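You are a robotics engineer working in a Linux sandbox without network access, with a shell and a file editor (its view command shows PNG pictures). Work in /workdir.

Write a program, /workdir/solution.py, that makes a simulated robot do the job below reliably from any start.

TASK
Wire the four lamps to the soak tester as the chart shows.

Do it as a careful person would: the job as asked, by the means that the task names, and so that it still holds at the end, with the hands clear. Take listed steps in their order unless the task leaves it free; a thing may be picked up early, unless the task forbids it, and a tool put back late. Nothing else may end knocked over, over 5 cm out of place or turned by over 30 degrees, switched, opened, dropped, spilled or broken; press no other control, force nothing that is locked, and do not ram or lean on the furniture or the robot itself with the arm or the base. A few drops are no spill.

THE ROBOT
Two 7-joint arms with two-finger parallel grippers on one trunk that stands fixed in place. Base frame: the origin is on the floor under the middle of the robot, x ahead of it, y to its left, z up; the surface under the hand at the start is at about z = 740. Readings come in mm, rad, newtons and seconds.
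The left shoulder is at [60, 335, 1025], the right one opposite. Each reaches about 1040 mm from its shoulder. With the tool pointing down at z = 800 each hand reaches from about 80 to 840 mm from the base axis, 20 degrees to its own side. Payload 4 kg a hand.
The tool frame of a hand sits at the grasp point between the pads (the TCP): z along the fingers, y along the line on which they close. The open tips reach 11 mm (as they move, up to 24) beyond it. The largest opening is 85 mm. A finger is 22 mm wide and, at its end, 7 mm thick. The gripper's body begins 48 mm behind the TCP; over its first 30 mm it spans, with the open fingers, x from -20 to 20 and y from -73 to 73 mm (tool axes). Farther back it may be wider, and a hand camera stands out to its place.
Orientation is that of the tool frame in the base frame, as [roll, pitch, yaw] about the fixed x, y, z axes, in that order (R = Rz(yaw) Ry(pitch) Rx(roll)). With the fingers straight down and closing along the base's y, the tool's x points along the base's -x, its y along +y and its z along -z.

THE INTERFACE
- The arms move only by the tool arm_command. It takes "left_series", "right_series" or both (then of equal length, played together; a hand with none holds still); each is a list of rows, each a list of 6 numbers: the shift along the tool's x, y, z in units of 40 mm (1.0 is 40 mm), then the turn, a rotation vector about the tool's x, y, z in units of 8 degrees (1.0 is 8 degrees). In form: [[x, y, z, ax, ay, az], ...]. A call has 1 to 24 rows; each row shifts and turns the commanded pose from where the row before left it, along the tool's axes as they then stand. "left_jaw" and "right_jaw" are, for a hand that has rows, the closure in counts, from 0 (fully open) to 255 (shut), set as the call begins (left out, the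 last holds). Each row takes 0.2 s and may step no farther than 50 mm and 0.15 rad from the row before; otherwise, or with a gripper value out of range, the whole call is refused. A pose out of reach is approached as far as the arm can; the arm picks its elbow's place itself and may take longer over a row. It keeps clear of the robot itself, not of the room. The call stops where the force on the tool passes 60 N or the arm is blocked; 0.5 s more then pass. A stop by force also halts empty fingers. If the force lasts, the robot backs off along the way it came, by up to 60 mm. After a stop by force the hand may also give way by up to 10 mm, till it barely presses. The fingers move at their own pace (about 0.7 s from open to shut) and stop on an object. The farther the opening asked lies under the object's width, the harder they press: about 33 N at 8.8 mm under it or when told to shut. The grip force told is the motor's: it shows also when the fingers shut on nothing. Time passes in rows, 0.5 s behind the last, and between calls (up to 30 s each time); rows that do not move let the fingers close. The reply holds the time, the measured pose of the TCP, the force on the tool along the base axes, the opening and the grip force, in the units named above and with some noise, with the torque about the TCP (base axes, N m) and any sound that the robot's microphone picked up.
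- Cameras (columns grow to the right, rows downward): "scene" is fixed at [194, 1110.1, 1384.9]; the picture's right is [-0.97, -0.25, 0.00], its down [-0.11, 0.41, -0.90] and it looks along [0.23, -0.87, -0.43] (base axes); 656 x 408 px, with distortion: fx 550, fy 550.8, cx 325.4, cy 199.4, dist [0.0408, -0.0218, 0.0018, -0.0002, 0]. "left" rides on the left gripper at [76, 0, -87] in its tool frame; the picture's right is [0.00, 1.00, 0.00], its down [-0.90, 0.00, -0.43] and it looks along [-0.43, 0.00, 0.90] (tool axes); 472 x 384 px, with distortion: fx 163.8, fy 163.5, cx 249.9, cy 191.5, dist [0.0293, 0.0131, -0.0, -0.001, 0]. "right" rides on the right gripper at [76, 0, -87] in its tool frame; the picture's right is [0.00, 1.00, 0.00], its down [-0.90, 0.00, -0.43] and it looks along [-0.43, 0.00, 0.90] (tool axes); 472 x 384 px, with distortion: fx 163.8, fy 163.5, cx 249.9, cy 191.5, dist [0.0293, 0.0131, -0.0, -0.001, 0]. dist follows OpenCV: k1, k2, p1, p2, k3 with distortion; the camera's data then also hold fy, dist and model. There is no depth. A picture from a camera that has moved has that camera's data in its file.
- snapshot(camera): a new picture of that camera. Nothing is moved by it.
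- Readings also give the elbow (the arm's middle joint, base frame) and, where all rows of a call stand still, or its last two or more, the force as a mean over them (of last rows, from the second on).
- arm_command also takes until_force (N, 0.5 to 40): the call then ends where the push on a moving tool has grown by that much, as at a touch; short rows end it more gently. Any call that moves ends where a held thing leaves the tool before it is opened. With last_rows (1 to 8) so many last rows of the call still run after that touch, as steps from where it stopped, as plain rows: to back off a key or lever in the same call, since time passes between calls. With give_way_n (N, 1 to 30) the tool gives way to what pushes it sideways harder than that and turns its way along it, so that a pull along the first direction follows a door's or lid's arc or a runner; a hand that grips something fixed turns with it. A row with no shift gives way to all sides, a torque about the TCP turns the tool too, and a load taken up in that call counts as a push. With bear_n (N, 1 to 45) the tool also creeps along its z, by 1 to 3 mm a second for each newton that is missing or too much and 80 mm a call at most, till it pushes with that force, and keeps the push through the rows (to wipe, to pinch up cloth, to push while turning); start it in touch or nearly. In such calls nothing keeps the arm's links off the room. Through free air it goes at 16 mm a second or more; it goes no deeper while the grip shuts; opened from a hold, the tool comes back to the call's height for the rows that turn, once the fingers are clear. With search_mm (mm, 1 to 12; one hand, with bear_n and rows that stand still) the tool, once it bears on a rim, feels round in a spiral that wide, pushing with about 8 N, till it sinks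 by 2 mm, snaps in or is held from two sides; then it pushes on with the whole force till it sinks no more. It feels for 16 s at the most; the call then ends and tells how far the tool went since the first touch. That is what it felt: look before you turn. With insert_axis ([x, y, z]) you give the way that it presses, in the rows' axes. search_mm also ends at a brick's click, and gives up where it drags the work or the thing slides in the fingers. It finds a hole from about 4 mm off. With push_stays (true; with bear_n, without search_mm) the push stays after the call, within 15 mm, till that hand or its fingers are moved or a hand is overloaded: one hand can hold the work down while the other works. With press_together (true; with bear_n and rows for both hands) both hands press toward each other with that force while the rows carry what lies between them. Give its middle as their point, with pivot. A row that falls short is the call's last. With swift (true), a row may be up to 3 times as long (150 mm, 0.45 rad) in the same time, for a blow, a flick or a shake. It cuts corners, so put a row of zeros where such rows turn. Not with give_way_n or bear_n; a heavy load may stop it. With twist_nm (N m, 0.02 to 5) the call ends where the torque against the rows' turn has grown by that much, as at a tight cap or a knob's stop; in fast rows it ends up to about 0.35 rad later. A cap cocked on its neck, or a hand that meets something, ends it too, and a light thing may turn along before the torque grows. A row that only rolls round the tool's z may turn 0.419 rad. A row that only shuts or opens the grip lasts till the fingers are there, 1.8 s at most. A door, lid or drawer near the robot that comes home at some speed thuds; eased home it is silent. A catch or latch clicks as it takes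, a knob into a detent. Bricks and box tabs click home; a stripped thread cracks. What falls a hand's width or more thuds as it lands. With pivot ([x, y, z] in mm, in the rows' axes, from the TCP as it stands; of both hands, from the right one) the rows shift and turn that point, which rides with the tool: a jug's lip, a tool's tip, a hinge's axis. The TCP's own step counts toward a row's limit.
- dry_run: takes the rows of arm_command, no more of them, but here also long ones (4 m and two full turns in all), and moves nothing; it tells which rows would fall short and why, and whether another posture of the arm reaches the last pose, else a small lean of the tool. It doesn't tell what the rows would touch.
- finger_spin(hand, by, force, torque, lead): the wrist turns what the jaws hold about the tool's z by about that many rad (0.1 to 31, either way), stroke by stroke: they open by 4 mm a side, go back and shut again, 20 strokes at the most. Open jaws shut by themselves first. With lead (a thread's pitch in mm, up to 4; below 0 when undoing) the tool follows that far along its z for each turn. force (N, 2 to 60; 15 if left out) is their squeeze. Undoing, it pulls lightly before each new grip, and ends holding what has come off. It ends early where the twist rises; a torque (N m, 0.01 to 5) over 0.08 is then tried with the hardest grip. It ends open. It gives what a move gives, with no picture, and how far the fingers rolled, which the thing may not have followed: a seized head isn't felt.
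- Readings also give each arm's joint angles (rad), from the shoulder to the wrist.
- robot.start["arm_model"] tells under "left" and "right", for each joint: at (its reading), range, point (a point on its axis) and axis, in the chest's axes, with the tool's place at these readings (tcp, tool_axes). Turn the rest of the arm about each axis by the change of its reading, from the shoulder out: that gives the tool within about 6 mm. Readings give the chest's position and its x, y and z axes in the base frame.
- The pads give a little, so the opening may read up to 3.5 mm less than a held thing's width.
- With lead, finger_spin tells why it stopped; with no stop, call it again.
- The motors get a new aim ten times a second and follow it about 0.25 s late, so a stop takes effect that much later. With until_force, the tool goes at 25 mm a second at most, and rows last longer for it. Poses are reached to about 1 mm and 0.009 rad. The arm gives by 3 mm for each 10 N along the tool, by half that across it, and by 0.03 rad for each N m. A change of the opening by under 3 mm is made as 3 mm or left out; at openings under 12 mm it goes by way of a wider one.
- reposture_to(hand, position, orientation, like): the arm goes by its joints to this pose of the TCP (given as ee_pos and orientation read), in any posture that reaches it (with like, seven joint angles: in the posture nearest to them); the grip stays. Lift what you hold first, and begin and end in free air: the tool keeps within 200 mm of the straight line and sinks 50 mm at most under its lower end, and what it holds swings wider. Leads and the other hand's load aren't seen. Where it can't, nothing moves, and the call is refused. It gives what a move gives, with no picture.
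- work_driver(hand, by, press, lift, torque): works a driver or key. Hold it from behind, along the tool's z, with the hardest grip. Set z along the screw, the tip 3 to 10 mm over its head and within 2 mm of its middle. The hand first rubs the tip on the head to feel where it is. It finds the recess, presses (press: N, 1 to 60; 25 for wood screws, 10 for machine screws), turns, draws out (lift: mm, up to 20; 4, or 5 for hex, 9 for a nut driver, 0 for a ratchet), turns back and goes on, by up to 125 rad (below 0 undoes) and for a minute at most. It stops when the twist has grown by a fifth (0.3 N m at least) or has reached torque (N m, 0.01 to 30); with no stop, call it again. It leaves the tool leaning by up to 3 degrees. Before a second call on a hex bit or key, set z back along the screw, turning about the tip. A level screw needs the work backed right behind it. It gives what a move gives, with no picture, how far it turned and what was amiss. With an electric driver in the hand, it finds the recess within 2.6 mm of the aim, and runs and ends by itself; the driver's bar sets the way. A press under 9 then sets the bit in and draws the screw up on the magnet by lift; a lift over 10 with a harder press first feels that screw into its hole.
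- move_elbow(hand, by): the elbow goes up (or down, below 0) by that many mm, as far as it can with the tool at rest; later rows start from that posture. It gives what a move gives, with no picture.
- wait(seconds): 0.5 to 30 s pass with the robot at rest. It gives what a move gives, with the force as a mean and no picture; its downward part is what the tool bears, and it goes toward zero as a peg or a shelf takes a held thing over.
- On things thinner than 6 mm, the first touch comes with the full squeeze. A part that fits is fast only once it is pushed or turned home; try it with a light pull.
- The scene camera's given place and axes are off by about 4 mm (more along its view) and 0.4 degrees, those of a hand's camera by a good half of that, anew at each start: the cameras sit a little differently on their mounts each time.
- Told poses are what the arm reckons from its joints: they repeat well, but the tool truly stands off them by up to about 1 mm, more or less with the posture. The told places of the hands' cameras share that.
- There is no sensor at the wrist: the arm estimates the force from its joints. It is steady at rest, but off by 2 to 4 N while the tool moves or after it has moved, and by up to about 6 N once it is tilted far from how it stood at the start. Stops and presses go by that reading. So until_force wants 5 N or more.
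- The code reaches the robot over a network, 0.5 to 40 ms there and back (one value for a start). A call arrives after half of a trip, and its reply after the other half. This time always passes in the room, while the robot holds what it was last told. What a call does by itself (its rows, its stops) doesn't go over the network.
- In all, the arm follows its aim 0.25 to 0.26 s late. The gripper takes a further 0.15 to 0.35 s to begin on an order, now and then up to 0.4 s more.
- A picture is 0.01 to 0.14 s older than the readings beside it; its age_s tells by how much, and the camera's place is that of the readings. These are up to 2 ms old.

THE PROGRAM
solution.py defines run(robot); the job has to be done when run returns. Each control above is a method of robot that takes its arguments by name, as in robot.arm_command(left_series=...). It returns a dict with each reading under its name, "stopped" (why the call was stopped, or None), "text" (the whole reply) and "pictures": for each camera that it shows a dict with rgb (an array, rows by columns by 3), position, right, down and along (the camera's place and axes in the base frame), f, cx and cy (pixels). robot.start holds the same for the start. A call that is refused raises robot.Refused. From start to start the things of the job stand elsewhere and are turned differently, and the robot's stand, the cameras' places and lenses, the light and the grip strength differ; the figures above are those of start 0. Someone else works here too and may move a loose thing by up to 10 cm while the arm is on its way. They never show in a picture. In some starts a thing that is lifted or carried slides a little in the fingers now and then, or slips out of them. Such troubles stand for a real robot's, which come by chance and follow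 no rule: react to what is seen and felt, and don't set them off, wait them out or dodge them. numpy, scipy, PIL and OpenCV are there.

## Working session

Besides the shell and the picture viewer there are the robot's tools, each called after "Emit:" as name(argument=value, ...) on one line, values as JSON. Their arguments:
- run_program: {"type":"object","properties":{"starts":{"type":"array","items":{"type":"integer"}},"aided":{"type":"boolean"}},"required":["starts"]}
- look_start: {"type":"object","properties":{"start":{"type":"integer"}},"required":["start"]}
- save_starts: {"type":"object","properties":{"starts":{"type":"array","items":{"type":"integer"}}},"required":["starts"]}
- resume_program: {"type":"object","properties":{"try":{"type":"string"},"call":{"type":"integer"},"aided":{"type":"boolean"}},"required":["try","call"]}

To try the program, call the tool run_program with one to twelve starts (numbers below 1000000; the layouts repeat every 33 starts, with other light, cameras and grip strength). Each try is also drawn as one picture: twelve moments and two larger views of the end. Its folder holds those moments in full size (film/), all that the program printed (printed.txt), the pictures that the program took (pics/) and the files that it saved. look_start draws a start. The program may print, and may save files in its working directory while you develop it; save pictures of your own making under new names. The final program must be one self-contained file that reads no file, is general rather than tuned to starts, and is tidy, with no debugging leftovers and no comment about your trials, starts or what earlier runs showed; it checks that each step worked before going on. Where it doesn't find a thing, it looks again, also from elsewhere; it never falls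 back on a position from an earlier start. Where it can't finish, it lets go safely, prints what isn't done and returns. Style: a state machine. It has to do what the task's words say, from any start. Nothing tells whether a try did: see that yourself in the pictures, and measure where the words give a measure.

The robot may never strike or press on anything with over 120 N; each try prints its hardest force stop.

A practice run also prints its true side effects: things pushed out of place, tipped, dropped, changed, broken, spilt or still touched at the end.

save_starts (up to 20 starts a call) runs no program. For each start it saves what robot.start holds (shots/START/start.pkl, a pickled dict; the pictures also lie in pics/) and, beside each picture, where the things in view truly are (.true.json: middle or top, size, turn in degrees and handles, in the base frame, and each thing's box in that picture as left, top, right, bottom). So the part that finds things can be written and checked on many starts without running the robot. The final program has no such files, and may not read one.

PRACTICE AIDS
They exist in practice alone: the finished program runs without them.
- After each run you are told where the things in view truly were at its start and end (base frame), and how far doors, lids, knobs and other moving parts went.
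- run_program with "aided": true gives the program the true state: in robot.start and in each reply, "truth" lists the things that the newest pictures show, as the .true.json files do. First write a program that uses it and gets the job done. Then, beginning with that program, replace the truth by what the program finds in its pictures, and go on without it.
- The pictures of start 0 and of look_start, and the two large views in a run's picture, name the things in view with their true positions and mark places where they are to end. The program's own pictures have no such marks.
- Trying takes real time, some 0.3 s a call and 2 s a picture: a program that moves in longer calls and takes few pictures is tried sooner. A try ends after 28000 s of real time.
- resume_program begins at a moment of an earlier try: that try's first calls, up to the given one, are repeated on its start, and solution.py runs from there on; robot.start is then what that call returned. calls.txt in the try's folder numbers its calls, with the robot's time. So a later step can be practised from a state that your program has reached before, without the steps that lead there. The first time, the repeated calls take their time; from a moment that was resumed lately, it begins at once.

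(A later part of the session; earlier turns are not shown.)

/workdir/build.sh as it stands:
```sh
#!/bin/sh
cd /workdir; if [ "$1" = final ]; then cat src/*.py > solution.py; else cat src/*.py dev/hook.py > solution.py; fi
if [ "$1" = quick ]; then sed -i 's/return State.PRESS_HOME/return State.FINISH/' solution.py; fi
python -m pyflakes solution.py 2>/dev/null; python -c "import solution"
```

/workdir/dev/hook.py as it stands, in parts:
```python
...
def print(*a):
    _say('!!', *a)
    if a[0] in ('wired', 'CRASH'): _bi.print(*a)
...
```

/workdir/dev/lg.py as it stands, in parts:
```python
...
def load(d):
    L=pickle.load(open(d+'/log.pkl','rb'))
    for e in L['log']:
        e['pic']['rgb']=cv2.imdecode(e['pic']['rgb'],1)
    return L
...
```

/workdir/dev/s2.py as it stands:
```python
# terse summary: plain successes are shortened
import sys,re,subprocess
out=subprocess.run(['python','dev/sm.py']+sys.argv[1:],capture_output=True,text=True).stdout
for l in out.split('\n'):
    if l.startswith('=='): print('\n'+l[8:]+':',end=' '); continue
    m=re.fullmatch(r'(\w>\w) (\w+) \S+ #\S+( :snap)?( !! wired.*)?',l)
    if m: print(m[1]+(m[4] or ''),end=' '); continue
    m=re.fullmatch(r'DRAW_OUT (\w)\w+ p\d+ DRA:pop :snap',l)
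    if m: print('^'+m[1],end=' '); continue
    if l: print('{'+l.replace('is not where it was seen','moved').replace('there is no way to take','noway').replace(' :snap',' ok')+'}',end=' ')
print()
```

Emit:
run_program(starts=[200,203,205,208,211,214,217,219,221,223,224,228])

```text
start 200: the program ran to its end; ended at 678 s after 451 calls; force stops 0; side effects: none; picture: runs/037_start200/film.png
truly, at the start (base frame, mm): red lead middle [332.0, 169.0, 742.0]; red plug middle [320.0, 11.0, 746.0], turned -110.0 degrees; red plug middle [370.0, 15.0, 746.0], turned -162.0 degrees; blue lead middle [494.0, -220.0, 744.0]; blue plug middle [532.0, -67.0, 746.0], turned 104.0 degrees; blue plug middle [578.0, -85.0, 746.0], turned 146.0 degrees; yellow lead middle [461.0, 164.0, 742.0]; yellow plug middle [461.0, 6.0, 746.0], turned -145.0 degrees; yellow plug middle [510.0, 14.0, 746.0], turned -11.0 degrees; green lead middle [431.0, -287.0, 742.0]; green plug middle [433.0, -127.0, 746.0], turned 70.0 degrees; green plug middle [470.0, -137.0, 746.0], turned -62.0 degrees
truly, at the end (base frame, mm): red lead middle [473.0, -133.0, 757.0]; red plug middle [612.0, -275.0, 782.0], turned -176.0 degrees; red plug middle [612.0, 5.0, 782.0], turned 164.0 degrees; blue lead middle [498.0, 112.0, 754.0]; blue plug middle [612.0, -45.0, 782.0], turned 7.0 degrees; blue plug middle [612.0, 260.0, 781.0], turned -4.0 degrees; yellow lead middle [481.0, -233.0, 756.0]; yellow plug middle [612.0, -400.0, 782.0], turned -138.0 degrees; yellow plug middle [612.0, -95.0, 782.0], turned -135.0 degrees; green lead middle [528.0, -33.0, 764.0]; green plug middle [612.0, 135.0, 782.0], turned -10.0 degrees; green plug middle [612.0, -145.0,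 782.0], turned 18.0 degrees

start 203: the program ran to its end; ended at 778 s after 513 calls; force stops 0; side effects: none; picture: runs/037_start203/film.png
truly, at the start (base frame, mm): red lead middle [471.0, 268.0, 742.0]; red plug middle [426.0, 116.0, 746.0], turned -122.0 degrees; red plug middle [475.0, 110.0, 746.0], turned -174.0 degrees; blue lead middle [507.0, -403.0, 744.0]; blue plug middle [535.0, -247.0, 747.0], turned -111.0 degrees; blue plug middle [586.0, -265.0, 746.0], turned 103.0 degrees; yellow lead middle [570.0, 104.0, 742.0]; yellow plug middle [489.0, -21.0, 746.0], turned 35.0 degrees; yellow plug middle [528.0, -52.0, 746.0], turned 50.0 degrees; green lead middle [492.0, -302.0, 743.0]; green plug middle [390.0, -181.0, 746.0], turned 28.0 degrees; green plug middle [432.0, -154.0, 746.0], turned 42.0 degrees
truly, at the end (base frame, mm): red lead middle [523.0, -131.0, 755.0]; red plug middle [662.0, -275.0, 782.0], turned -167.0 degrees; red plug middle [662.0, 5.0, 782.0], turned -178.0 degrees; blue lead middle [529.0, 105.0, 754.0]; blue plug middle [662.0, 260.0, 782.0], turned 14.0 degrees; blue plug middle [662.0, -45.0, 782.0], turned 33.0 degrees; yellow lead middle [526.0, -252.0, 757.0]; yellow plug middle [662.0, -400.0, 782.0], turned -176.0 degrees; yellow plug middle [662.0, -95.0, 782.0], turned -165.0 degrees; green lead middle [542.0, -7.0, 756.0]; green plug middle [662.0, -145.0, 782.0], turned -90.0 degrees; green plug middle [662.0, 135.0, 782.0], turned 21.0 degrees

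start 205: the program ran to its end; ended at 875 s after 550 calls; force stops 0; side effects: none; picture: runs/037_start205/film.png
truly, at the start (base frame, mm): red lead middle [430.0, 450.0, 742.0]; red plug middle [437.0, 291.0, 746.0], turned -103.0 degrees; red plug middle [486.0, 301.0, 746.0], turned -155.0 degrees; blue lead middle [512.0, -52.0, 743.0]; blue plug middle [589.0, 77.0, 746.0], turned -65.0 degrees; blue plug middle [637.0, 58.0, 746.0], turned -8.0 degrees; yellow lead middle [560.0, 244.0, 742.0]; yellow plug middle [471.0, 113.0, 746.0], turned -179.0 degrees; yellow plug middle [516.0, 92.0, 746.0], turned -45.0 degrees; green lead middle [499.0, -204.0, 743.0]; green plug middle [402.0, -78.0, 747.0], turned -56.0 degrees; green plug middle [449.0, -52.0, 746.0], turned -33.0 degrees
truly, at the end (base frame, mm): red lead middle [523.0, 16.0, 756.0]; red plug middle [662.0, -125.0, 782.0], turned -173.0 degrees; red plug middle [662.0, 155.0, 782.0], turned 159.0 degrees; blue lead middle [526.0, 256.0, 756.0]; blue plug middle [662.0, 410.0, 782.0], turned 1.0 degrees; blue plug middle [662.0, 105.0, 781.0], turned -15.0 degrees; yellow lead middle [547.0, -86.0, 774.0]; yellow plug middle [662.0, -250.0, 781.0], turned -22.0 degrees; yellow plug middle [662.0, 55.0, 781.0], turned -178.0 degrees; green lead middle [527.0, 148.0, 765.0]; green plug middle [662.0, 285.0, 781.0], turned 90.0 degrees; green plug middle [662.0, 5.0, 782.0], turned 90.0 degrees
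INSPECT: there is no way to take the green plug
INSPECT: there is no way to take the green plug
INSPECT: the blue plug is not where it was seen

start 208: the program ran to its end; ended at 730 s after 462 calls; force stops 0; side effects: none; picture: runs/037_start208/film.png
truly, at the start (base frame, mm): red lead middle [444.0, 230.0, 742.0]; red plug middle [463.0, 99.0, 746.0], turned 23.0 degrees; red plug middle [512.0, 88.0, 746.0], turned 153.0 degrees; blue lead middle [556.0, -232.0, 743.0]; blue plug middle [600.0, -77.0, 746.0], turned -20.0 degrees; blue plug middle [643.0, -104.0, 746.0], turned -33.0 degrees; yellow lead middle [496.0, 328.0, 742.0]; yellow plug middle [481.0, 170.0, 746.0], turned 70.0 degrees; yellow plug middle [531.0, 173.0, 746.0], turned 1.0 degrees; green lead middle [498.0, -294.0, 743.0]; green plug middle [437.0, -151.0, 746.0], turned 24.0 degrees; green plug middle [479.0, -135.0, 746.0], turned -85.0 degrees
truly, at the end (base frame, mm): red lead middle [538.0, -7.0, 757.0]; red plug middle [662.0, -125.0, 782.0], turned -38.0 degrees; red plug middle [662.0, 155.0, 782.0], turned 111.0 degrees; blue lead middle [550.0, 217.0, 763.0]; blue plug middle [662.0, 105.0, 782.0], turned 96.0 degrees; blue plug middle [662.0, 410.0, 782.0], turned 175.0 degrees; yellow lead middle [547.0, -54.0, 758.0]; yellow plug middle [662.0, -250.0, 782.0], turned -75.0 degrees; yellow plug middle [662.0, 55.0, 782.0], turned -41.0 degrees; green lead middle [547.0, 159.0, 769.0]; green plug middle [662.0, 5.0, 782.0], turned 83.0 degrees; green plug middle [662.0, 285.0, 782.0], turned 91.0 degrees
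INSPECT: there is no way to take the blue plug

start 211: the program ran to its end; ended at 794 s after 539 calls; force stops 0; side effects: none; picture: runs/037_start211/film.png
truly, at the start (base frame, mm): red lead middle [345.0, 308.0, 742.0]; red plug middle [367.0, 151.0, 746.0], turned -109.0 degrees; red plug middle [415.0, 166.0, 746.0], turned -149.0 degrees; blue lead middle [386.0, -210.0, 744.0]; blue plug middle [456.0, -64.0, 746.0], turned -112.0 degrees; blue plug middle [493.0, -99.0, 746.0], turned 3.0 degrees; yellow lead middle [464.0, 319.0, 742.0]; yellow plug middle [475.0, 161.0, 746.0], turned -141.0 degrees; yellow plug middle [523.0, 172.0, 746.0], turned -7.0 degrees; green lead middle [365.0, -189.0, 743.0]; green plug middle [324.0, -37.0, 746.0], turned 87.0 degrees; green plug middle [372.0, -30.0, 746.0], turned -106.0 degrees
truly, at the end (base frame, mm): red lead middle [484.0, -27.0, 761.0]; red plug middle [612.0, 105.0, 782.0], turned 165.0 degrees; red plug middle [612.0, -175.0, 782.0], turned 167.0 degrees; blue lead middle [489.0, 180.0, 760.0]; blue plug middle [612.0, 360.0, 782.0], turned 27.0 degrees; blue plug middle [612.0, 55.0, 782.0], turned -21.0 degrees; yellow lead middle [478.0, -145.0, 756.0]; yellow plug middle [612.0, -300.0, 782.0], turned -136.0 degrees; yellow plug middle [612.0, 5.0, 782.0], turned -128.0 degrees; green lead middle [492.0, 108.0, 768.0]; green plug middle [612.0, 235.0, 782.0], turned -90.0 degrees; green plug middle [612.0, -45.0, 782.0], turned 0.0 degrees
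INSPECT: there is no way to take the red plug
INSPECT: there is no way to take the red plug
GRASP: the red plug is not where it was seen
GRASP: the red plug is not where it was seen
GRASP: the red plug is not where it was seen
INSPECT: there is no way to take the red plug
INSPECT: there is no way to take the red plug
INSERT: the red plug has slid in the fingers

start 214: the program ran to its end; ended at 687 s after 427 calls; force stops 0; side effects: none; picture: runs/037_start214/film.png
truly, at the start (base frame, mm): red lead middle [235.0, 129.0, 732.0]; red plug middle [279.0, -22.0, 746.0], turned -126.0 degrees; red plug middle [324.0, 0.0, 746.0], turned -153.0 degrees; blue lead middle [380.0, -223.0, 743.0]; blue plug middle [447.0, -79.0, 746.0], turned -28.0 degrees; blue plug middle [487.0, -108.0, 746.0], turned 52.0 degrees; yellow lead middle [481.0, 198.0, 742.0]; yellow plug middle [415.0, 64.0, 746.0], turned 38.0 degrees; yellow plug middle [458.0, 38.0, 746.0], turned 57.0 degrees; green lead middle [365.0, -331.0, 744.0]; green plug middle [283.0, -190.0, 747.0], turned -71.0 degrees; green plug middle [336.0, -179.0, 747.0], turned -60.0 degrees
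truly, at the end (base frame, mm): red lead middle [443.0, -133.0, 758.0]; red plug middle [562.0, 5.0, 782.0], turned -151.0 degrees; red plug middle [562.0, -275.0, 782.0], turned 84.0 degrees; blue lead middle [450.0, 105.0, 758.0]; blue plug middle [562.0, -45.0, 782.0], turned 34.0 degrees; blue plug middle [562.0, 260.0, 782.0], turned -11.0 degrees; yellow lead middle [429.0, -254.0, 754.0]; yellow plug middle [562.0, -400.0, 782.0], turned -129.0 degrees; yellow plug middle [562.0, -95.0, 782.0], turned 166.0 degrees; green lead middle [427.0, -11.0, 756.0]; green plug middle [562.0, 135.0, 782.0], turned 44.0 degrees; green plug middle [562.0, -145.0, 782.0], turned 51.0 degrees
GRASP: the fingers shut to 0 mm on the green plug
INSERT: the green plug has slid in the fingers
INSPECT: there is no way to take the green plug
INSPECT: there is no way to take the green plug

start 217: the program ran to its end; ended at 852 s after 578 calls; force stops 0; side effects: none; picture: runs/037_start217/film.png
truly, at the start (base frame, mm): red lead middle [425.0, 304.0, 742.0]; red plug middle [334.0, 173.0, 746.0], turned -140.0 degrees; red plug middle [380.0, 151.0, 746.0], turned 168.0 degrees; blue lead middle [494.0, -232.0, 744.0]; blue plug middle [568.0, -91.0, 747.0], turned -125.0 degrees; blue plug middle [609.0, -123.0, 747.0], turned -126.0 degrees; yellow lead middle [501.0, 274.0, 742.0]; yellow plug middle [455.0, 122.0, 746.0], turned -162.0 degrees; yellow plug middle [504.0, 116.0, 746.0], turned -28.0 degrees; green lead middle [519.0, -112.0, 743.0]; green plug middle [463.0, 37.0, 746.0], turned 171.0 degrees; green plug middle [512.0, 47.0, 746.0], turned -164.0 degrees
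truly, at the end (base frame, mm): red lead middle [474.0, -33.0, 755.0]; red plug middle [612.0, -175.0, 782.0], turned -133.0 degrees; red plug middle [612.0, 105.0, 782.0], turned -176.0 degrees; blue lead middle [517.0, 169.0, 767.0]; blue plug middle [612.0, 55.0, 782.0], turned 13.0 degrees; blue plug middle [612.0, 360.0, 782.0], turned 90.0 degrees; yellow lead middle [528.0, -82.0, 763.0]; yellow plug middle [612.0, -300.0, 782.0], turned -90.0 degrees; yellow plug middle [612.0, 5.0, 782.0], turned -39.0 degrees; green lead middle [517.0, 112.0, 774.0]; green plug middle [612.0, 235.0, 781.0], turned -90.0 degrees; green plug middle [612.0, -45.0, 782.0], turned 90.0 degrees
INSERT: the blue plug has slid in the fingers

start 219: the program ran to its end; ended at 702 s after 443 calls; force stops 0; side effects: none; picture: runs/037_start219/film.png
truly, at the start (base frame, mm): red lead middle [486.0, 100.0, 742.0]; red plug middle [483.0, -59.0, 746.0], turned -106.0 degrees; red plug middle [532.0, -52.0, 746.0], turned -159.0 degrees; blue lead middle [666.0, -328.0, 742.0]; blue plug middle [655.0, -185.0, 746.0], turned 145.0 degrees; blue plug middle [703.0, -170.0, 746.0], turned 84.0 degrees; yellow lead middle [588.0, 181.0, 742.0]; yellow plug middle [616.0, 25.0, 746.0], turned -135.0 degrees; yellow plug middle [663.0, 42.0, 746.0], turned -1.0 degrees; green lead middle [385.0, -339.0, 730.0]; green plug middle [457.0, -200.0, 746.0], turned -73.0 degrees; green plug middle [497.0, -230.0, 746.0], turned -50.0 degrees
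truly, at the end (base frame, mm): red lead middle [607.0, -105.0, 763.0]; red plug middle [711.0, -275.0, 781.0], turned 7.0 degrees; red plug middle [712.0, 5.0, 782.0], turned -144.0 degrees; blue lead middle [583.0, 83.0, 753.0]; blue plug middle [711.0, 260.0, 781.0], turned 11.0 degrees; blue plug middle [712.0, -45.0, 782.0], turned 9.0 degrees; yellow lead middle [643.0, -190.0, 772.0]; yellow plug middle [711.0, -95.0, 781.0], turned -165.0 degrees; yellow plug middle [711.0, -400.0, 781.0], turned -90.0 degrees; green lead middle [649.0, -44.0, 785.0]; green plug middle [712.0, -145.0, 782.0], turned 2.0 degrees; green plug middle [712.0, 134.0, 782.0], turned 84.0 degrees

start 221: the program ran to its end; ended at 639 s after 433 calls; force stops 0; side effects: none; picture: runs/037_start221/film.png
truly, at the start (base frame, mm): red lead middle [379.0, 126.0, 742.0]; red plug middle [387.0, -33.0, 746.0], turned -102.0 degrees; red plug middle [436.0, -23.0, 746.0], turned -155.0 degrees; blue lead middle [518.0, -292.0, 742.0]; blue plug middle [489.0, -147.0, 746.0], turned 139.0 degrees; blue plug middle [536.0, -131.0, 746.0], turned 107.0 degrees; yellow lead middle [516.0, 251.0, 742.0]; yellow plug middle [461.0, 115.0, 746.0], turned 30.0 degrees; yellow plug middle [504.0, 89.0, 746.0], turned 60.0 degrees; green lead middle [312.0, -191.0, 742.0]; green plug middle [272.0, -37.0, 746.0], turned -33.0 degrees; green plug middle [322.0, -32.0, 746.0], turned -9.0 degrees
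truly, at the end (base frame, mm): red lead middle [445.0, -101.0, 757.0]; red plug middle [562.0, 55.0, 782.0], turned -80.0 degrees; red plug middle [562.0, -225.0, 782.0], turned 97.0 degrees; blue lead middle [455.0, 106.0, 760.0]; blue plug middle [562.0, 5.0, 782.0], turned -71.0 degrees; blue plug middle [562.0, 310.0, 782.0], turned 47.0 degrees; yellow lead middle [474.0, -150.0, 770.0]; yellow plug middle [562.0, -45.0, 782.0], turned -117.0 degrees; yellow plug middle [562.0, -350.0, 782.0], turned -80.0 degrees; green lead middle [423.0, 43.0, 757.0]; green plug middle [562.0, 185.0, 782.0], turned 156.0 degrees; green plug middle [562.0, -95.0, 782.0], turned 103.0 degrees

start 223: the program ran to its end; ended at 759 s after 485 calls; force stops 0; side effects: none; picture: runs/037_start223/film.png
truly, at the start (base frame, mm): red lead middle [436.0, 282.0, 742.0]; red plug middle [421.0, 124.0, 746.0], turned -111.0 degrees; red plug middle [471.0, 128.0, 746.0], turned -163.0 degrees; blue lead middle [521.0, -84.0, 744.0]; blue plug middle [462.0, 60.0, 746.0], turned 101.0 degrees; blue plug middle [510.0, 71.0, 746.0], turned 115.0 degrees; yellow lead middle [527.0, 336.0, 742.0]; yellow plug middle [528.0, 178.0, 746.0], turned -145.0 degrees; yellow plug middle [578.0, 186.0, 746.0], turned -11.0 degrees; green lead middle [466.0, -189.0, 742.0]; green plug middle [495.0, -33.0, 746.0], turned 67.0 degrees; green plug middle [542.0, -50.0, 746.0], turned -49.0 degrees
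truly, at the end (base frame, mm): red lead middle [544.0, 19.0, 762.0]; red plug middle [662.0, 155.0, 782.0], turned 70.0 degrees; red plug middle [662.0, -125.0, 782.0], turned 92.0 degrees; blue lead middle [525.0, 255.0, 757.0]; blue plug middle [662.0, 410.0, 782.0], turned -64.0 degrees; blue plug middle [662.0, 105.0, 782.0], turned -72.0 degrees; yellow lead middle [528.0, -90.0, 754.0]; yellow plug middle [662.0, -250.0, 782.0], turned 78.0 degrees; yellow plug middle [662.0, 55.0, 782.0], turned -161.0 degrees; green lead middle [522.0, 142.0, 756.0]; green plug middle [662.0, 285.0, 782.0], turned -34.0 degrees; green plug middle [662.0, 5.0, 782.0], turned 24.0 degrees
INSPECT: there is no way to take the yellow plug
CARRY: the right arm did not arrive: out of reach
LAY_DOWN: the right arm did not arrive: out of reach
SURVEY: the right arm did not arrive: out of reach
SURVEY: the right arm did not arrive: out of reach
SURVEY: the right arm did not arrive: out of reach

start 224: the program ran to its end; ended at 628 s after 398 calls; force stops 0; side effects: none; picture: runs/037_start224/film.png
truly, at the start (base frame, mm): red lead middle [542.0, 290.0, 744.0]; red plug middle [448.0, 161.0, 746.0], turned 98.0 degrees; red plug middle [493.0, 139.0, 746.0], turned 47.0 degrees; blue lead middle [687.0, -200.0, 780.0]; blue plug middle [600.0, -87.0, 746.0], turned 19.0 degrees; blue plug middle [643.0, -61.0, 746.0], turned 126.0 degrees; yellow lead middle [490.0, 291.0, 743.0]; yellow plug middle [545.0, 146.0, 747.0], turned -61.0 degrees; yellow plug middle [599.0, 169.0, 746.0], turned 140.0 degrees; green lead middle [563.0, -188.0, 742.0]; green plug middle [499.0, -43.0, 746.0], turned -12.0 degrees; green plug middle [547.0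, -30.0, 746.0], turned 4.0 degrees
truly, at the end (base frame, mm): red lead middle [618.0, 22.0, 769.0]; red plug middle [712.0, 155.0, 782.0], turned 151.0 degrees; red plug middle [712.0, -125.0, 782.0], turned -71.0 degrees; blue lead middle [602.0, 209.0, 755.0]; blue plug middle [712.0, 410.0, 782.0], turned 161.0 degrees; blue plug middle [712.0, 105.0, 782.0], turned 29.0 degrees; yellow lead middle [620.0, -48.0, 763.0]; yellow plug middle [712.0, -250.0, 782.0], turned -134.0 degrees; yellow plug middle [712.0, 55.0, 782.0], turned -128.0 degrees; green lead middle [576.0, 135.0, 756.0]; green plug middle [712.0, 285.0, 782.0], turned 32.0 degrees; green plug middle [712.0, 5.0, 782.0], turned 50.0 degrees

start 228: the program ran to its end; ended at 630 s after 425 calls; force stops 0; side effects: none; picture: runs/037_start228/film.png
truly, at the start (base frame, mm): red lead middle [301.0, 191.0, 739.0]; red plug middle [359.0, 44.0, 746.0], turned -138.0 degrees; red plug middle [402.0, 69.0, 746.0], turned -154.0 degrees; blue lead middle [414.0, -273.0, 744.0]; blue plug middle [467.0, -125.0, 746.0], turned -54.0 degrees; blue plug middle [512.0, -147.0, 746.0], turned -160.0 degrees; yellow lead middle [541.0, 190.0, 742.0]; yellow plug middle [533.0, 32.0, 746.0], turned -148.0 degrees; yellow plug middle [583.0, 37.0, 746.0], turned -14.0 degrees; green lead middle [434.0, -319.0, 744.0]; green plug middle [349.0, -185.0, 746.0], turned 92.0 degrees; green plug middle [394.0, -165.0, 747.0], turned -68.0 degrees
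truly, at the end (base frame, mm): red lead middle [501.0, -170.0, 767.0]; red plug middle [611.0, -275.0, 781.0], turned -14.0 degrees; red plug middle [612.0, 5.0, 782.0], turned -166.0 degrees; blue lead middle [535.0, 38.0, 768.0]; blue plug middle [612.0, 260.0, 782.0], turned -89.0 degrees; blue plug middle [612.0, -45.0, 781.0], turned -5.0 degrees; yellow lead middle [532.0, -204.0, 773.0]; yellow plug middle [612.0, -95.0, 782.0], turned -149.0 degrees; yellow plug middle [611.0, -400.0, 782.0], turned -138.0 degrees; green lead middle [530.0, 24.0, 759.0]; green plug middle [612.0, 135.0, 782.0], turned 31.0 degrees; green plug middle [612.0, -145.0, 782.0], turned -70.0 degrees
```

View /workdir/runs/037_start223/film.png

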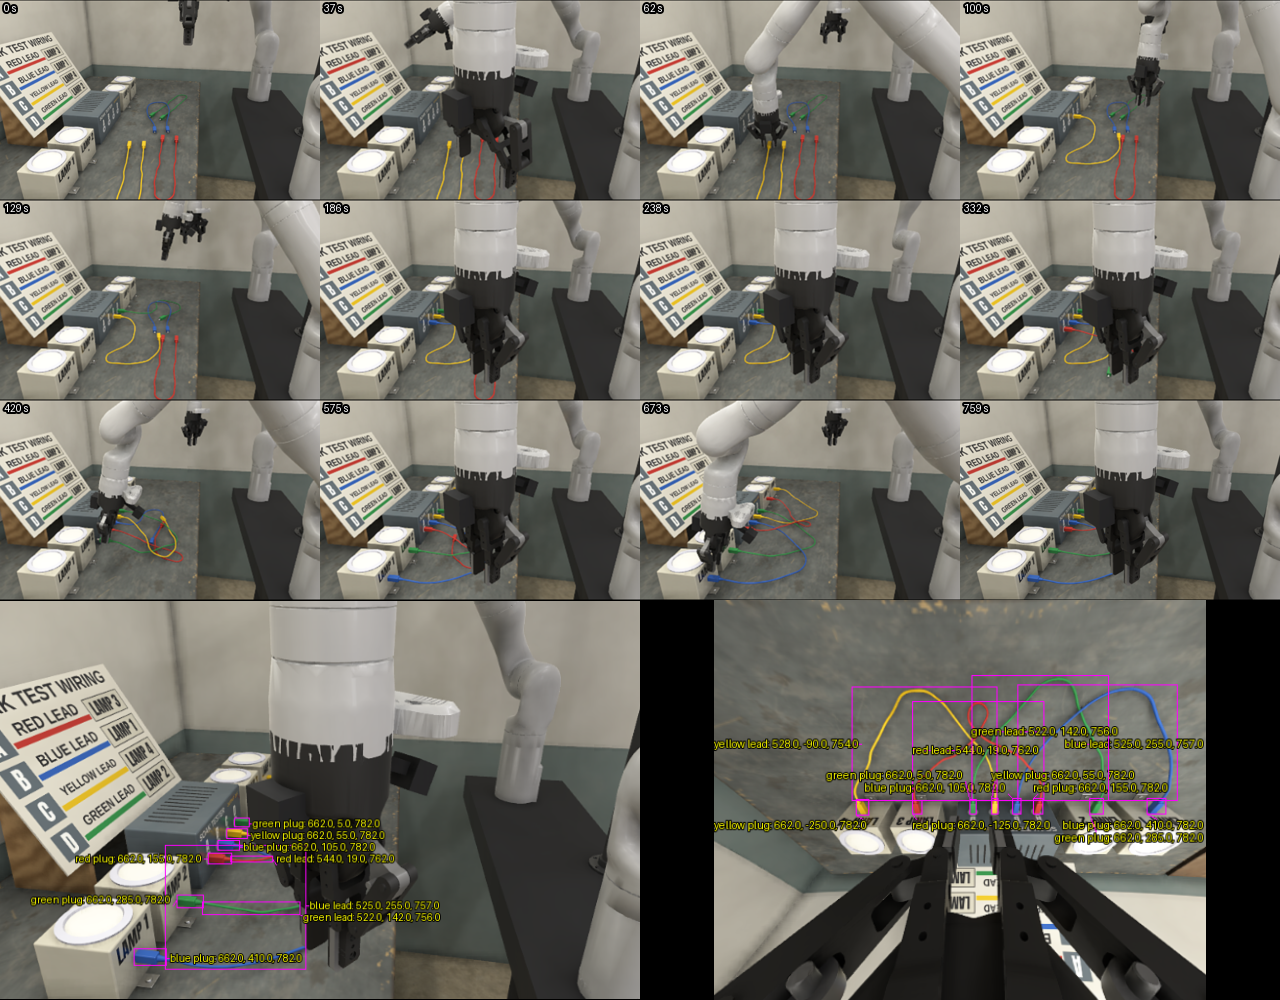

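```bash
cd /workdir && cp solution.py /tmp/solution_037.py; ls runs/037_start223 | head; cat runs/037_start223/printed.txt; grep -l "Not done" runs/037_*/printed.txt; ls runs/037_start223/pics | wc -l; ls runs/037_start223/pics | head -30 | tr '\n' ' '
```

```text
calls.txt
film
film.png
pics
printed.txt
solution.py
INSPECT: there is no way to take the yellow plug
CARRY: the right arm did not arrive: out of reach
LAY_DOWN: the right arm did not arrive: out of reach
SURVEY: the right arm did not arrive: out of reach
SURVEY: the right arm did not arrive: out of reach
SURVEY: the right arm did not arrive: out of reach
234
000_left.json 000_left.png 000_right.json 000_right.png 000_scene.json 000_scene.png 007_left.json 007_left.png 009_left.json 009_left.png 012_left.json 012_left.png 014_left.json 014_left.png 022_right.json 022_right.png 024_right.json 024_right.png 026_right.json 026_right.png 029_right.json 029_right.png 033_right.json 033_right.png 036_right.json 036_right.png 043_left.json 043_left.png 046_left.json 046_left.png 
```

```bash
cd /workdir && python - <<'EOF'
import glob,json,numpy as np
np.set_printoptions(precision=2,suppress=True)
calls=[l.split() for l in open('runs/037_start223/calls.txt') if l[0].isdigit()]
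print([(c[0],c[1]) for c in calls if 'reposture' in c[3]])
for f in sorted(glob.glob('runs/037_start223/pics/*right.json')):
    j=json.load(open(f)); print(f[-14:-11],np.array(j['position']).round(),np.array(j['along']),end=' | ')
EOF
./build.sh
```

```text
[('247', '392.0'), ('330', '523.2'), ('356', '575.1'), ('433', '687.1')]
000 [ 356. -158. 1224.] [ 0.43  0.   -0.9 ] | 022 [479.  70. 919.] [ 0.86  0.   -0.51] | 024 [537.  14. 935.] [ 0.55 -0.46 -0.7 ] | 026 [ 527. -152.  927.] [ 0.81 -0.14 -0.57] | 029 [ 537. -216.  925.] [ 0.69 -0.4  -0.6 ] | 033 [ 610.   59. 1059.] [ 0.98  0.01 -0.18] | 036 [ 401.   81. 1082.] [ 0.58  0.   -0.82] | 150 [420. 125. 962.] [ 0.04 -0.58 -0.82] | 152 [600. 135. 961.] [ 0.04 -0.58 -0.82] | 154 [411. 238. 879.] [ 0.06 -0.73 -0.68] | 160 [515. 155. 855.] [ 0.74  0.   -0.68] | 168 [530. 156. 953.] [ 0.65 -0.   -0.76] | 172 [ 400.   80. 1080.] [ 0.59 -0.   -0.81] | 174 [ 400. -200. 1082.] [ 0.58 -0.   -0.81] | 176 [ 476.   80. 1082.] [ 0.58 -0.   -0.81] | 178 [ 530. -125.  953.] [ 0.65  0.01 -0.76] | 181 [530. 154. 954.] [ 0.65  0.   -0.76] | 191 [515. 154. 855.] [ 0.74  0.   -0.68] | 200 [529. 155. 954.] [ 0.65  0.   -0.76] | 203 [ 400.   80. 1081.] [ 0.58  0.   -0.81] | 206 [ 400. -200. 1082.] [ 0.58  0.   -0.81] | 208 [ 476.   80. 1081.] [ 0.58  0.   -0.81] | 250 [500.  97. 961.] [ 0.08 -0.57 -0.82] | 252 [322.  69. 960.] [ 0.08 -0.57 -0.82] | 256 [ 400.   79. 1082.] [ 0.58  0.   -0.81] | 258 [ 400. -200. 1082.] [ 0.58  0.   -0.81] | 261 [ 476.   80. 1081.] [ 0.58 -0.   -0.82] | 263 [ 529. -250.  953.] [ 0.65  0.   -0.76] | 265 [531.  55. 954.] [ 0.65  0.   -0.76] | 275 [530.  54. 872.] [ 0.61  0.   -0.79] | 283 [529.  55. 954.] [ 0.65  0.   -0.76] | 287 [ 400.   80. 1081.] [ 0.58 -0.   -0.81] | 321 [491. -12. 962.] [ 0.29 -0.5  -0.81]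 | 323 [ 331. -100.  962.] [ 0.29 -0.5  -0.81] | 325 [408.  55. 900.] [ 0.56 -0.35 -0.75] | 332 [ 539. -249.  882.] [ 0.54 -0.   -0.84] | 341 [ 530. -249.  954.] [ 0.65 -0.   -0.76] | 344 [ 400.   80. 1081.] [ 0.58  0.   -0.81] | 346 [ 402. -202. 1082.] [ 0.58  0.01 -0.81] | 381 [516. 149. 962.] [-0.35 -0.46 -0.81] | 383 [656.  37. 962.] [-0.35 -0.46 -0.81] | 385 [570. 219. 905.] [-0.33 -0.42 -0.85] | 404 [ 400.   80. 1082.] [ 0.58  0.   -0.81] | 487 [531.  54. 953.] [ 0.65  0.   -0.76] | 496 [530.  55. 953.] [ 0.65  0.   -0.76] | 500 [530.   5. 953.] [ 0.65  0.   -0.76] | 509 [530.   5. 955.] [ 0.65 -0.   -0.76] | 512 [ 531. -126.  953.] [ 0.65  0.   -0.76] | 521 [ 530. -125.  954.] [ 0.65  0.   -0.76] | 524 [ 530. -250.  953.] [ 0.65  0.   -0.76] | 534 [ 531. -250.  954.] [ 0.65 -0.   -0.76] | 
```

Emit:
run_program(starts=[223,211,214,217], aided=true)

```text
start 223: the program ran to its end; ended at 628 s after 420 calls; force stops 0; side effects: none; picture: runs/038_start223/film.png
truly, at the start (base frame, mm): red lead middle [436.0, 282.0, 742.0]; red plug middle [421.0, 124.0, 746.0], turned -111.0 degrees; red plug middle [471.0, 128.0, 746.0], turned -163.0 degrees; blue lead middle [521.0, -84.0, 744.0]; blue plug middle [462.0, 60.0, 746.0], turned 101.0 degrees; blue plug middle [510.0, 71.0, 746.0], turned 115.0 degrees; yellow lead middle [527.0, 336.0, 742.0]; yellow plug middle [528.0, 178.0, 746.0], turned -145.0 degrees; yellow plug middle [578.0, 186.0, 746.0], turned -11.0 degrees; green lead middle [466.0, -189.0, 742.0]; green plug middle [495.0, -33.0, 746.0], turned 67.0 degrees; green plug middle [542.0, -50.0, 746.0], turned -49.0 degrees
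truly, at the end (base frame, mm): red lead middle [554.0, 25.0, 764.0]; red plug middle [662.0, 155.0, 781.0], turned -174.0 degrees; red plug middle [662.0, -125.0, 782.0], turned -78.0 degrees; blue lead middle [549.0, 209.0, 759.0]; blue plug middle [662.0, 410.0, 782.0], turned 58.0 degrees; blue plug middle [662.0, 105.0, 782.0], turned 5.0 degrees; yellow lead middle [533.0, -74.0, 757.0]; yellow plug middle [662.0, -250.0, 782.0], turned -153.0 degrees; yellow plug middle [662.0, 55.0, 782.0], turned 165.0 degrees; green lead middle [531.0, 139.0, 756.0]; green plug middle [662.0, 285.0, 782.0], turned -45.0 degrees; green plug middle [662.0, 5.0, 782.0], turned 17.0 degrees
wired 8 rounds 21 t 628.0

start 211: the program ran to its end; ended at 583 s after 393 calls; force stops 0; side effects: none; picture: runs/038_start211/film.png
truly, at the start (base frame, mm): red lead middle [345.0, 308.0, 742.0]; red plug middle [367.0, 151.0, 746.0], turned -109.0 degrees; red plug middle [415.0, 166.0, 746.0], turned -149.0 degrees; blue lead middle [386.0, -210.0, 744.0]; blue plug middle [456.0, -64.0, 746.0], turned -112.0 degrees; blue plug middle [493.0, -99.0, 746.0], turned 3.0 degrees; yellow lead middle [464.0, 319.0, 742.0]; yellow plug middle [475.0, 161.0, 746.0], turned -141.0 degrees; yellow plug middle [523.0, 172.0, 746.0], turned -7.0 degrees; green lead middle [365.0, -189.0, 743.0]; green plug middle [324.0, -37.0, 746.0], turned 87.0 degrees; green plug middle [372.0, -30.0, 746.0], turned -106.0 degrees
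truly, at the end (base frame, mm): red lead middle [492.0, -33.0, 762.0]; red plug middle [612.0, 105.0, 782.0], turned 177.0 degrees; red plug middle [612.0, -175.0, 781.0], turned 177.0 degrees; blue lead middle [503.0, 183.0, 754.0]; blue plug middle [612.0, 360.0, 782.0], turned 9.0 degrees; blue plug middle [612.0, 55.0, 782.0], turned -38.0 degrees; yellow lead middle [478.0, -132.0, 761.0]; yellow plug middle [612.0, -300.0, 782.0], turned -90.0 degrees; yellow plug middle [612.0, 5.0, 782.0], turned 143.0 degrees; green lead middle [517.0, 136.0, 761.0]; green plug middle [612.0, 235.0, 781.0], turned 177.0 degrees; green plug middle [612.0, -45.0, 782.0], turned 22.0 degrees
wired 8 rounds 21 t 583.2

start 214: the program ran to its end; ended at 739 s after 478 calls; force stops 0; side effects: none; picture: runs/038_start214/film.png
truly, at the start (base frame, mm): red lead middle [235.0, 129.0, 732.0]; red plug middle [279.0, -22.0, 746.0], turned -126.0 degrees; red plug middle [324.0, 0.0, 746.0], turned -153.0 degrees; blue lead middle [380.0, -223.0, 743.0]; blue plug middle [447.0, -79.0, 746.0], turned -28.0 degrees; blue plug middle [487.0, -108.0, 746.0], turned 52.0 degrees; yellow lead middle [481.0, 198.0, 742.0]; yellow plug middle [415.0, 64.0, 746.0], turned 38.0 degrees; yellow plug middle [458.0, 38.0, 746.0], turned 57.0 degrees; green lead middle [365.0, -331.0, 744.0]; green plug middle [283.0, -190.0, 747.0], turned -71.0 degrees; green plug middle [336.0, -179.0, 747.0], turned -60.0 degrees
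truly, at the end (base frame, mm): red lead middle [423.0, -131.0, 757.0]; red plug middle [562.0, -275.0, 782.0], turned -127.0 degrees; red plug middle [562.0, 5.0, 782.0], turned -90.0 degrees; blue lead middle [426.0, 100.0, 762.0]; blue plug middle [562.0, 260.0, 782.0], turned 1.0 degrees; blue plug middle [562.0, -45.0, 782.0], turned 114.0 degrees; yellow lead middle [431.0, -232.0, 762.0]; yellow plug middle [562.0, -400.0, 782.0], turned 5.0 degrees; yellow plug middle [562.0, -95.0, 782.0], turned -135.0 degrees; green lead middle [422.0, -9.0, 755.0]; green plug middle [562.0, 135.0, 782.0], turned 30.0 degrees; green plug middle [562.0, -145.0, 782.0], turned 26.0 degrees
wired 8 rounds 25 t 739.4

start 217: the program ran to its end; ended at 724 s after 503 calls; force stops 0; side effects: none; picture: runs/038_start217/film.png
truly, at the start (base frame, mm): red lead middle [425.0, 304.0, 742.0]; red plug middle [334.0, 173.0, 746.0], turned -140.0 degrees; red plug middle [380.0, 151.0, 746.0], turned 168.0 degrees; blue lead middle [494.0, -232.0, 744.0]; blue plug middle [568.0, -91.0, 747.0], turned -125.0 degrees; blue plug middle [609.0, -123.0, 747.0], turned -126.0 degrees; yellow lead middle [501.0, 274.0, 742.0]; yellow plug middle [455.0, 122.0, 746.0], turned -162.0 degrees; yellow plug middle [504.0, 116.0, 746.0], turned -28.0 degrees; green lead middle [519.0, -112.0, 743.0]; green plug middle [463.0, 37.0, 746.0], turned 171.0 degrees; green plug middle [512.0, 47.0, 746.0], turned -164.0 degrees
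truly, at the end (base frame, mm): red lead middle [474.0, -23.0, 755.0]; red plug middle [612.0, -175.0, 782.0], turned 166.0 degrees; red plug middle [612.0, 105.0, 782.0], turned 177.0 degrees; blue lead middle [486.0, 193.0, 759.0]; blue plug middle [612.0, 55.0, 782.0], turned 40.0 degrees; blue plug middle [612.0, 360.0, 782.0], turned 90.0 degrees; yellow lead middle [478.0, -139.0, 758.0]; yellow plug middle [612.0, -300.0, 782.0], turned 105.0 degrees; yellow plug middle [612.0, 5.0, 782.0], turned -109.0 degrees; green lead middle [518.0, 74.0, 765.0]; green plug middle [612.0, 235.0, 782.0], turned 5.0 degrees; green plug middle [612.0, -45.0, 782.0], turned 71.0 degrees
wired 8 rounds 29 t 723.9
```

```bash
cd /workdir && python dev/s2.py runs/038_*; grep -h -B9 -A8 "CARRY: the" runs/038_*/log.txt | cut -c1-330
```

```text
038_start211: b>1 y>2 r>0 ^y g>3 y>7 r>6 b>4 g>5 !! wired 8 rounds 21 t 583.2 
038_start214: b>1 y>2 {g>N L7 (-280,-119,135)->(-195,30,114) #93/p24 !! LAY_DOWN: out of reach} g>N g>3 r>N r>0 b>4 ^g {g>5 L0 (-171,279,74) #254/p67 ok !! INSPECT: moved} {DRAW_OUT yellow p78 DRA:pop ok !! INSPECT: moved+} y>7 r>6 !! wired 8 rounds 25 t 739.4 
038_start217: b>1 g>3 {DRAW_OUT blue p28 DRA:pop T[0.7 -0.7 -0.0]96 T[0.5 -0.2 0.1]97 ok} y>2 {r>0 R0 (-248,122,-116) #149/p42 ok !! INSPECT: noway++} ^b g>5 b>4 y>7 r>6 !! wired 8 rounds 29 t 723.9 
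038_start223: y>2 g>3 b>1 r>0 ^r r>6 y>7 g>5 b>N b>4 !! wired 8 rounds 21 t 628.0 
```

```bash
cd /workdir && ./build.sh final && md5sum solution.py /tmp/solution_037.py; grep -B8 -A7 "LAY_DOWN: the" runs/038_start214/log.txt | cut -c1-400; echo; grep -H "out of reach, appr" runs/02[67]*/log.txt runs/03*/log.txt | sed 's/hand out of reach, approached as far as the arm can//; s/(1 is at the shoulder)//' | cut -c6-260
```

```text
d24a133862f433d36cd4355ccf3b6d14  solution.py
d24a133862f433d36cd4355ccf3b6d14  /tmp/solution_037.py
  #93 pic 24 left
   locate 3 green 0.024 z6.5 p-0 raw[-280.5 -119.1 8.7][-9.1 0.8 135.4] truth [0.7 -0.7 0.9] tilt 88
  #94 t150 l 4  p[-290.0 -128.6 52.6] F[1 1 1] g42.1 
  #95 t153 l 5 force=8 p[-290.3 -128.2 30.3] F[1 0 4] g42.1 
  #96 t155 l 1 t_jaw=255 p[-289.6 -128.8 30.2] F[0 1 3] g29.9 
CARRY
LAY_DOWN
  #97 t157 l 19  p[-289.1 -127.4 110.3] F[0 2 -0] g29.9 left hand out of reach, approached as far as the arm can: row 6 (row 6: the arm would meet the robot's body; short by 16.0 mm and 0.035 rad)[1.67 1.10 0.78 0.98 -0.20 1.45 1.22]
!! LAY_DOWN: the left arm did not arrive: out of reach
RECOVER
  #98 t158 l 1  p[-289.2 -127.4 109.9] F[0 2 -0] g29.9 
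  #99 t162 l 18 force=8 p[-289.3 -127.4 31.3] F[1 1 3] g29.9 
  #100 t163 l 1 t_jaw=129 p[-289.4 -127.5 31.3] F[1 0 3] g42.1 
SURVEY
  #101 t166 l 12  p[-185.5 70.0 269.9] F[-0 -1 2] g42.1 
  #102 t170 l reposture_to  p[-185.2 69.8 269.8] F[-0 1 1] g42.1 

026_start50/log.txt:  #63 t101 l 24  p[-106.5 -166.6 101.3] F[0 -0 1] g13.3 left : row 4 (row 4: joint 4 at its end (1 is at the should
026_start50/log.txt:  #67 t108 l 24  p[-110.8 -165.5 130.0] F[-0 0 0] g22.8 left : row 3 (row 3: joint 4 at its end (1 is at the should
027_start36/log.txt:  #144 t237 l 21  p[-182.3 -254.4 116.7] F[0 0 -1] g12.9 left : row 4 (row 4: joint 4 at its end (1 is at the should
031_start111/log.txt:  #86 t142 r 4  p[-93.7 194.7 63.7] F[1 0 -1] g22.8 right : row 3 (row 3: joint 4 at its end ; short by 13.0 mm and 0.14 rad)[0.88 1.44 0.01 0.04 0.15 1.57 1.29]
031_start111/log.txt:  #88 t145 r 23  p[-96.0 192.9 101.4] F[0 -0 -0] g22.8 right : row 2 (row 2: joint 4 at its end ; short by 20.0 mm and 0.0 rad)[0.88 1.39 0.20 0.03 -0.03 1.62 1.30]
031_start111/log.txt:  #89 t147 r 22  p[-96.7 190.5 125.4] F[-0 0 0] g22.8 right : row 2 (row 2: joint 4 at its end ; short by 25.0 mm and 0.0 rad)[0.88 1.36 0.24 0.02 -0.08 1.65 1.30]
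038_start214/log.txt:  #97 t157 l 19  p[-289.1 -127.4 110.3] F[0 2 -0] g29.9 left : row 6 (row 6: the arm would meet the robot's body; short by 16.0 mm and 0.035 rad)[1.67 1.10 0.78 0.98 -0.20 1.45 1.22]
```

```bash
cd /workdir && md5sum solution.py; for r in 026_start50:63 027_start36:144; do grep -B10 "  #${r#*:} t" runs/${r%:*}/log.txt | cut -c1-150; echo; done; sed -n 385,403p runs/037_start223/calls.txt | tr '\n' ';'
```

```text
d24a133862f433d36cd4355ccf3b6d14  solution.py
  #55 t84 r 12  p[-184.0 -69.1 269.6] F[-1 -2 0] g22.8 
  #56 t87 r 13  p[-225.7 -510.7 259.7] F[-0 -0 0] g22.8 
  #57 t90 l 14  p[-184.3 69.5 269.6] F[-1 1 -0] g85.3 
  #58 t95 l 19 t_jaw=186 p[-112.4 -170.2 88.4] F[0 0 -0] g23.1 
  #59 pic 18 left
   locate 3 blue 0.025 z6.5 p-0 raw[-106.9 -161.9 6.8][-5.4 0.4 108.1] truth [-0.4 0.7 -0.0] tilt 90
  #60 t96 l 4  p[-104.4 -167.1 51.8] F[0 -1 2] g23.1 
  #61 t98 l 5 force=8 p[-105.4 -167.5 28.6] F[0 -2 0] g23.1 
  #62 t99 l 1 t_jaw=255 p[-105.4 -167.6 29.5] F[0 -0 1] g13.3 
CARRY
  #63 t101 l 24  p[-106.5 -166.6 101.3] F[0 -0 1] g13.3 left hand out of reach, approached as far as the arm can: row 4 (row 4: joint 4 at its end (1 

   locate 2 green 0.019 z7.6 p-2 raw[-178.7 -215.0 7.4][-8.6 -1.2 86.3] truth [-1.5 0.5 -0.2] tilt 90
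GRASP green 3 left grip 3 k [-178.9 -215.0 7.6][-22.0 -2.5 86.4] -> 
  #138 t229 l 8 t_jaw=186 p[-187.5 -221.3 87.8] F[-0 1 0] g23.1 
  #139 pic 38 left
   locate 3 green 0.028 z6.5 p-0 raw[-178.6 -215.1 7.2][-6.1 -0.3 85.7] truth [-1.4 0.7 0.6] tilt 90
  #140 t231 l 4  p[-178.5 -221.0 51.3] F[0 1 -1] g23.1 
  #141 t233 l 5 force=8 p[-179.2 -221.0 29.1] F[-0 1 -0] g23.1 
  #142 t234 l 1 t_jaw=255 p[-179.2 -221.0 29.0] F[0 0 -0] g13.2 
CARRY
  #143 t236 l 6  p[-182.1 -256.1 31.1] F[-0 0 -1] g12.9 
  #144 t237 l 21  p[-182.3 -254.4 116.7] F[0 0 -1] g12.9 left hand out of reach, approached as far as the arm can: row 4 (row 4: joint 4 at its end (1

385 624.8 s arm_command;386 624.8 s snapshot;387 626.2 s arm_command;388 628.5 s arm_command;389 629.7 s arm_command;390 631.5 s arm_command;391 632.2 s arm_command;392 633.4 s arm_command;393 635.3 s arm_command;394 636.2 s arm_command;395 636.2 s snapshot;396 638.2 s arm_command;397 640.1 s arm_command;398 640.1 s snapshot;399 641.5 s arm_command;400 643.9 s arm_command;401 645.0 s arm_command;402 646.7 s arm_command;403 647.5 s arm_command;
```

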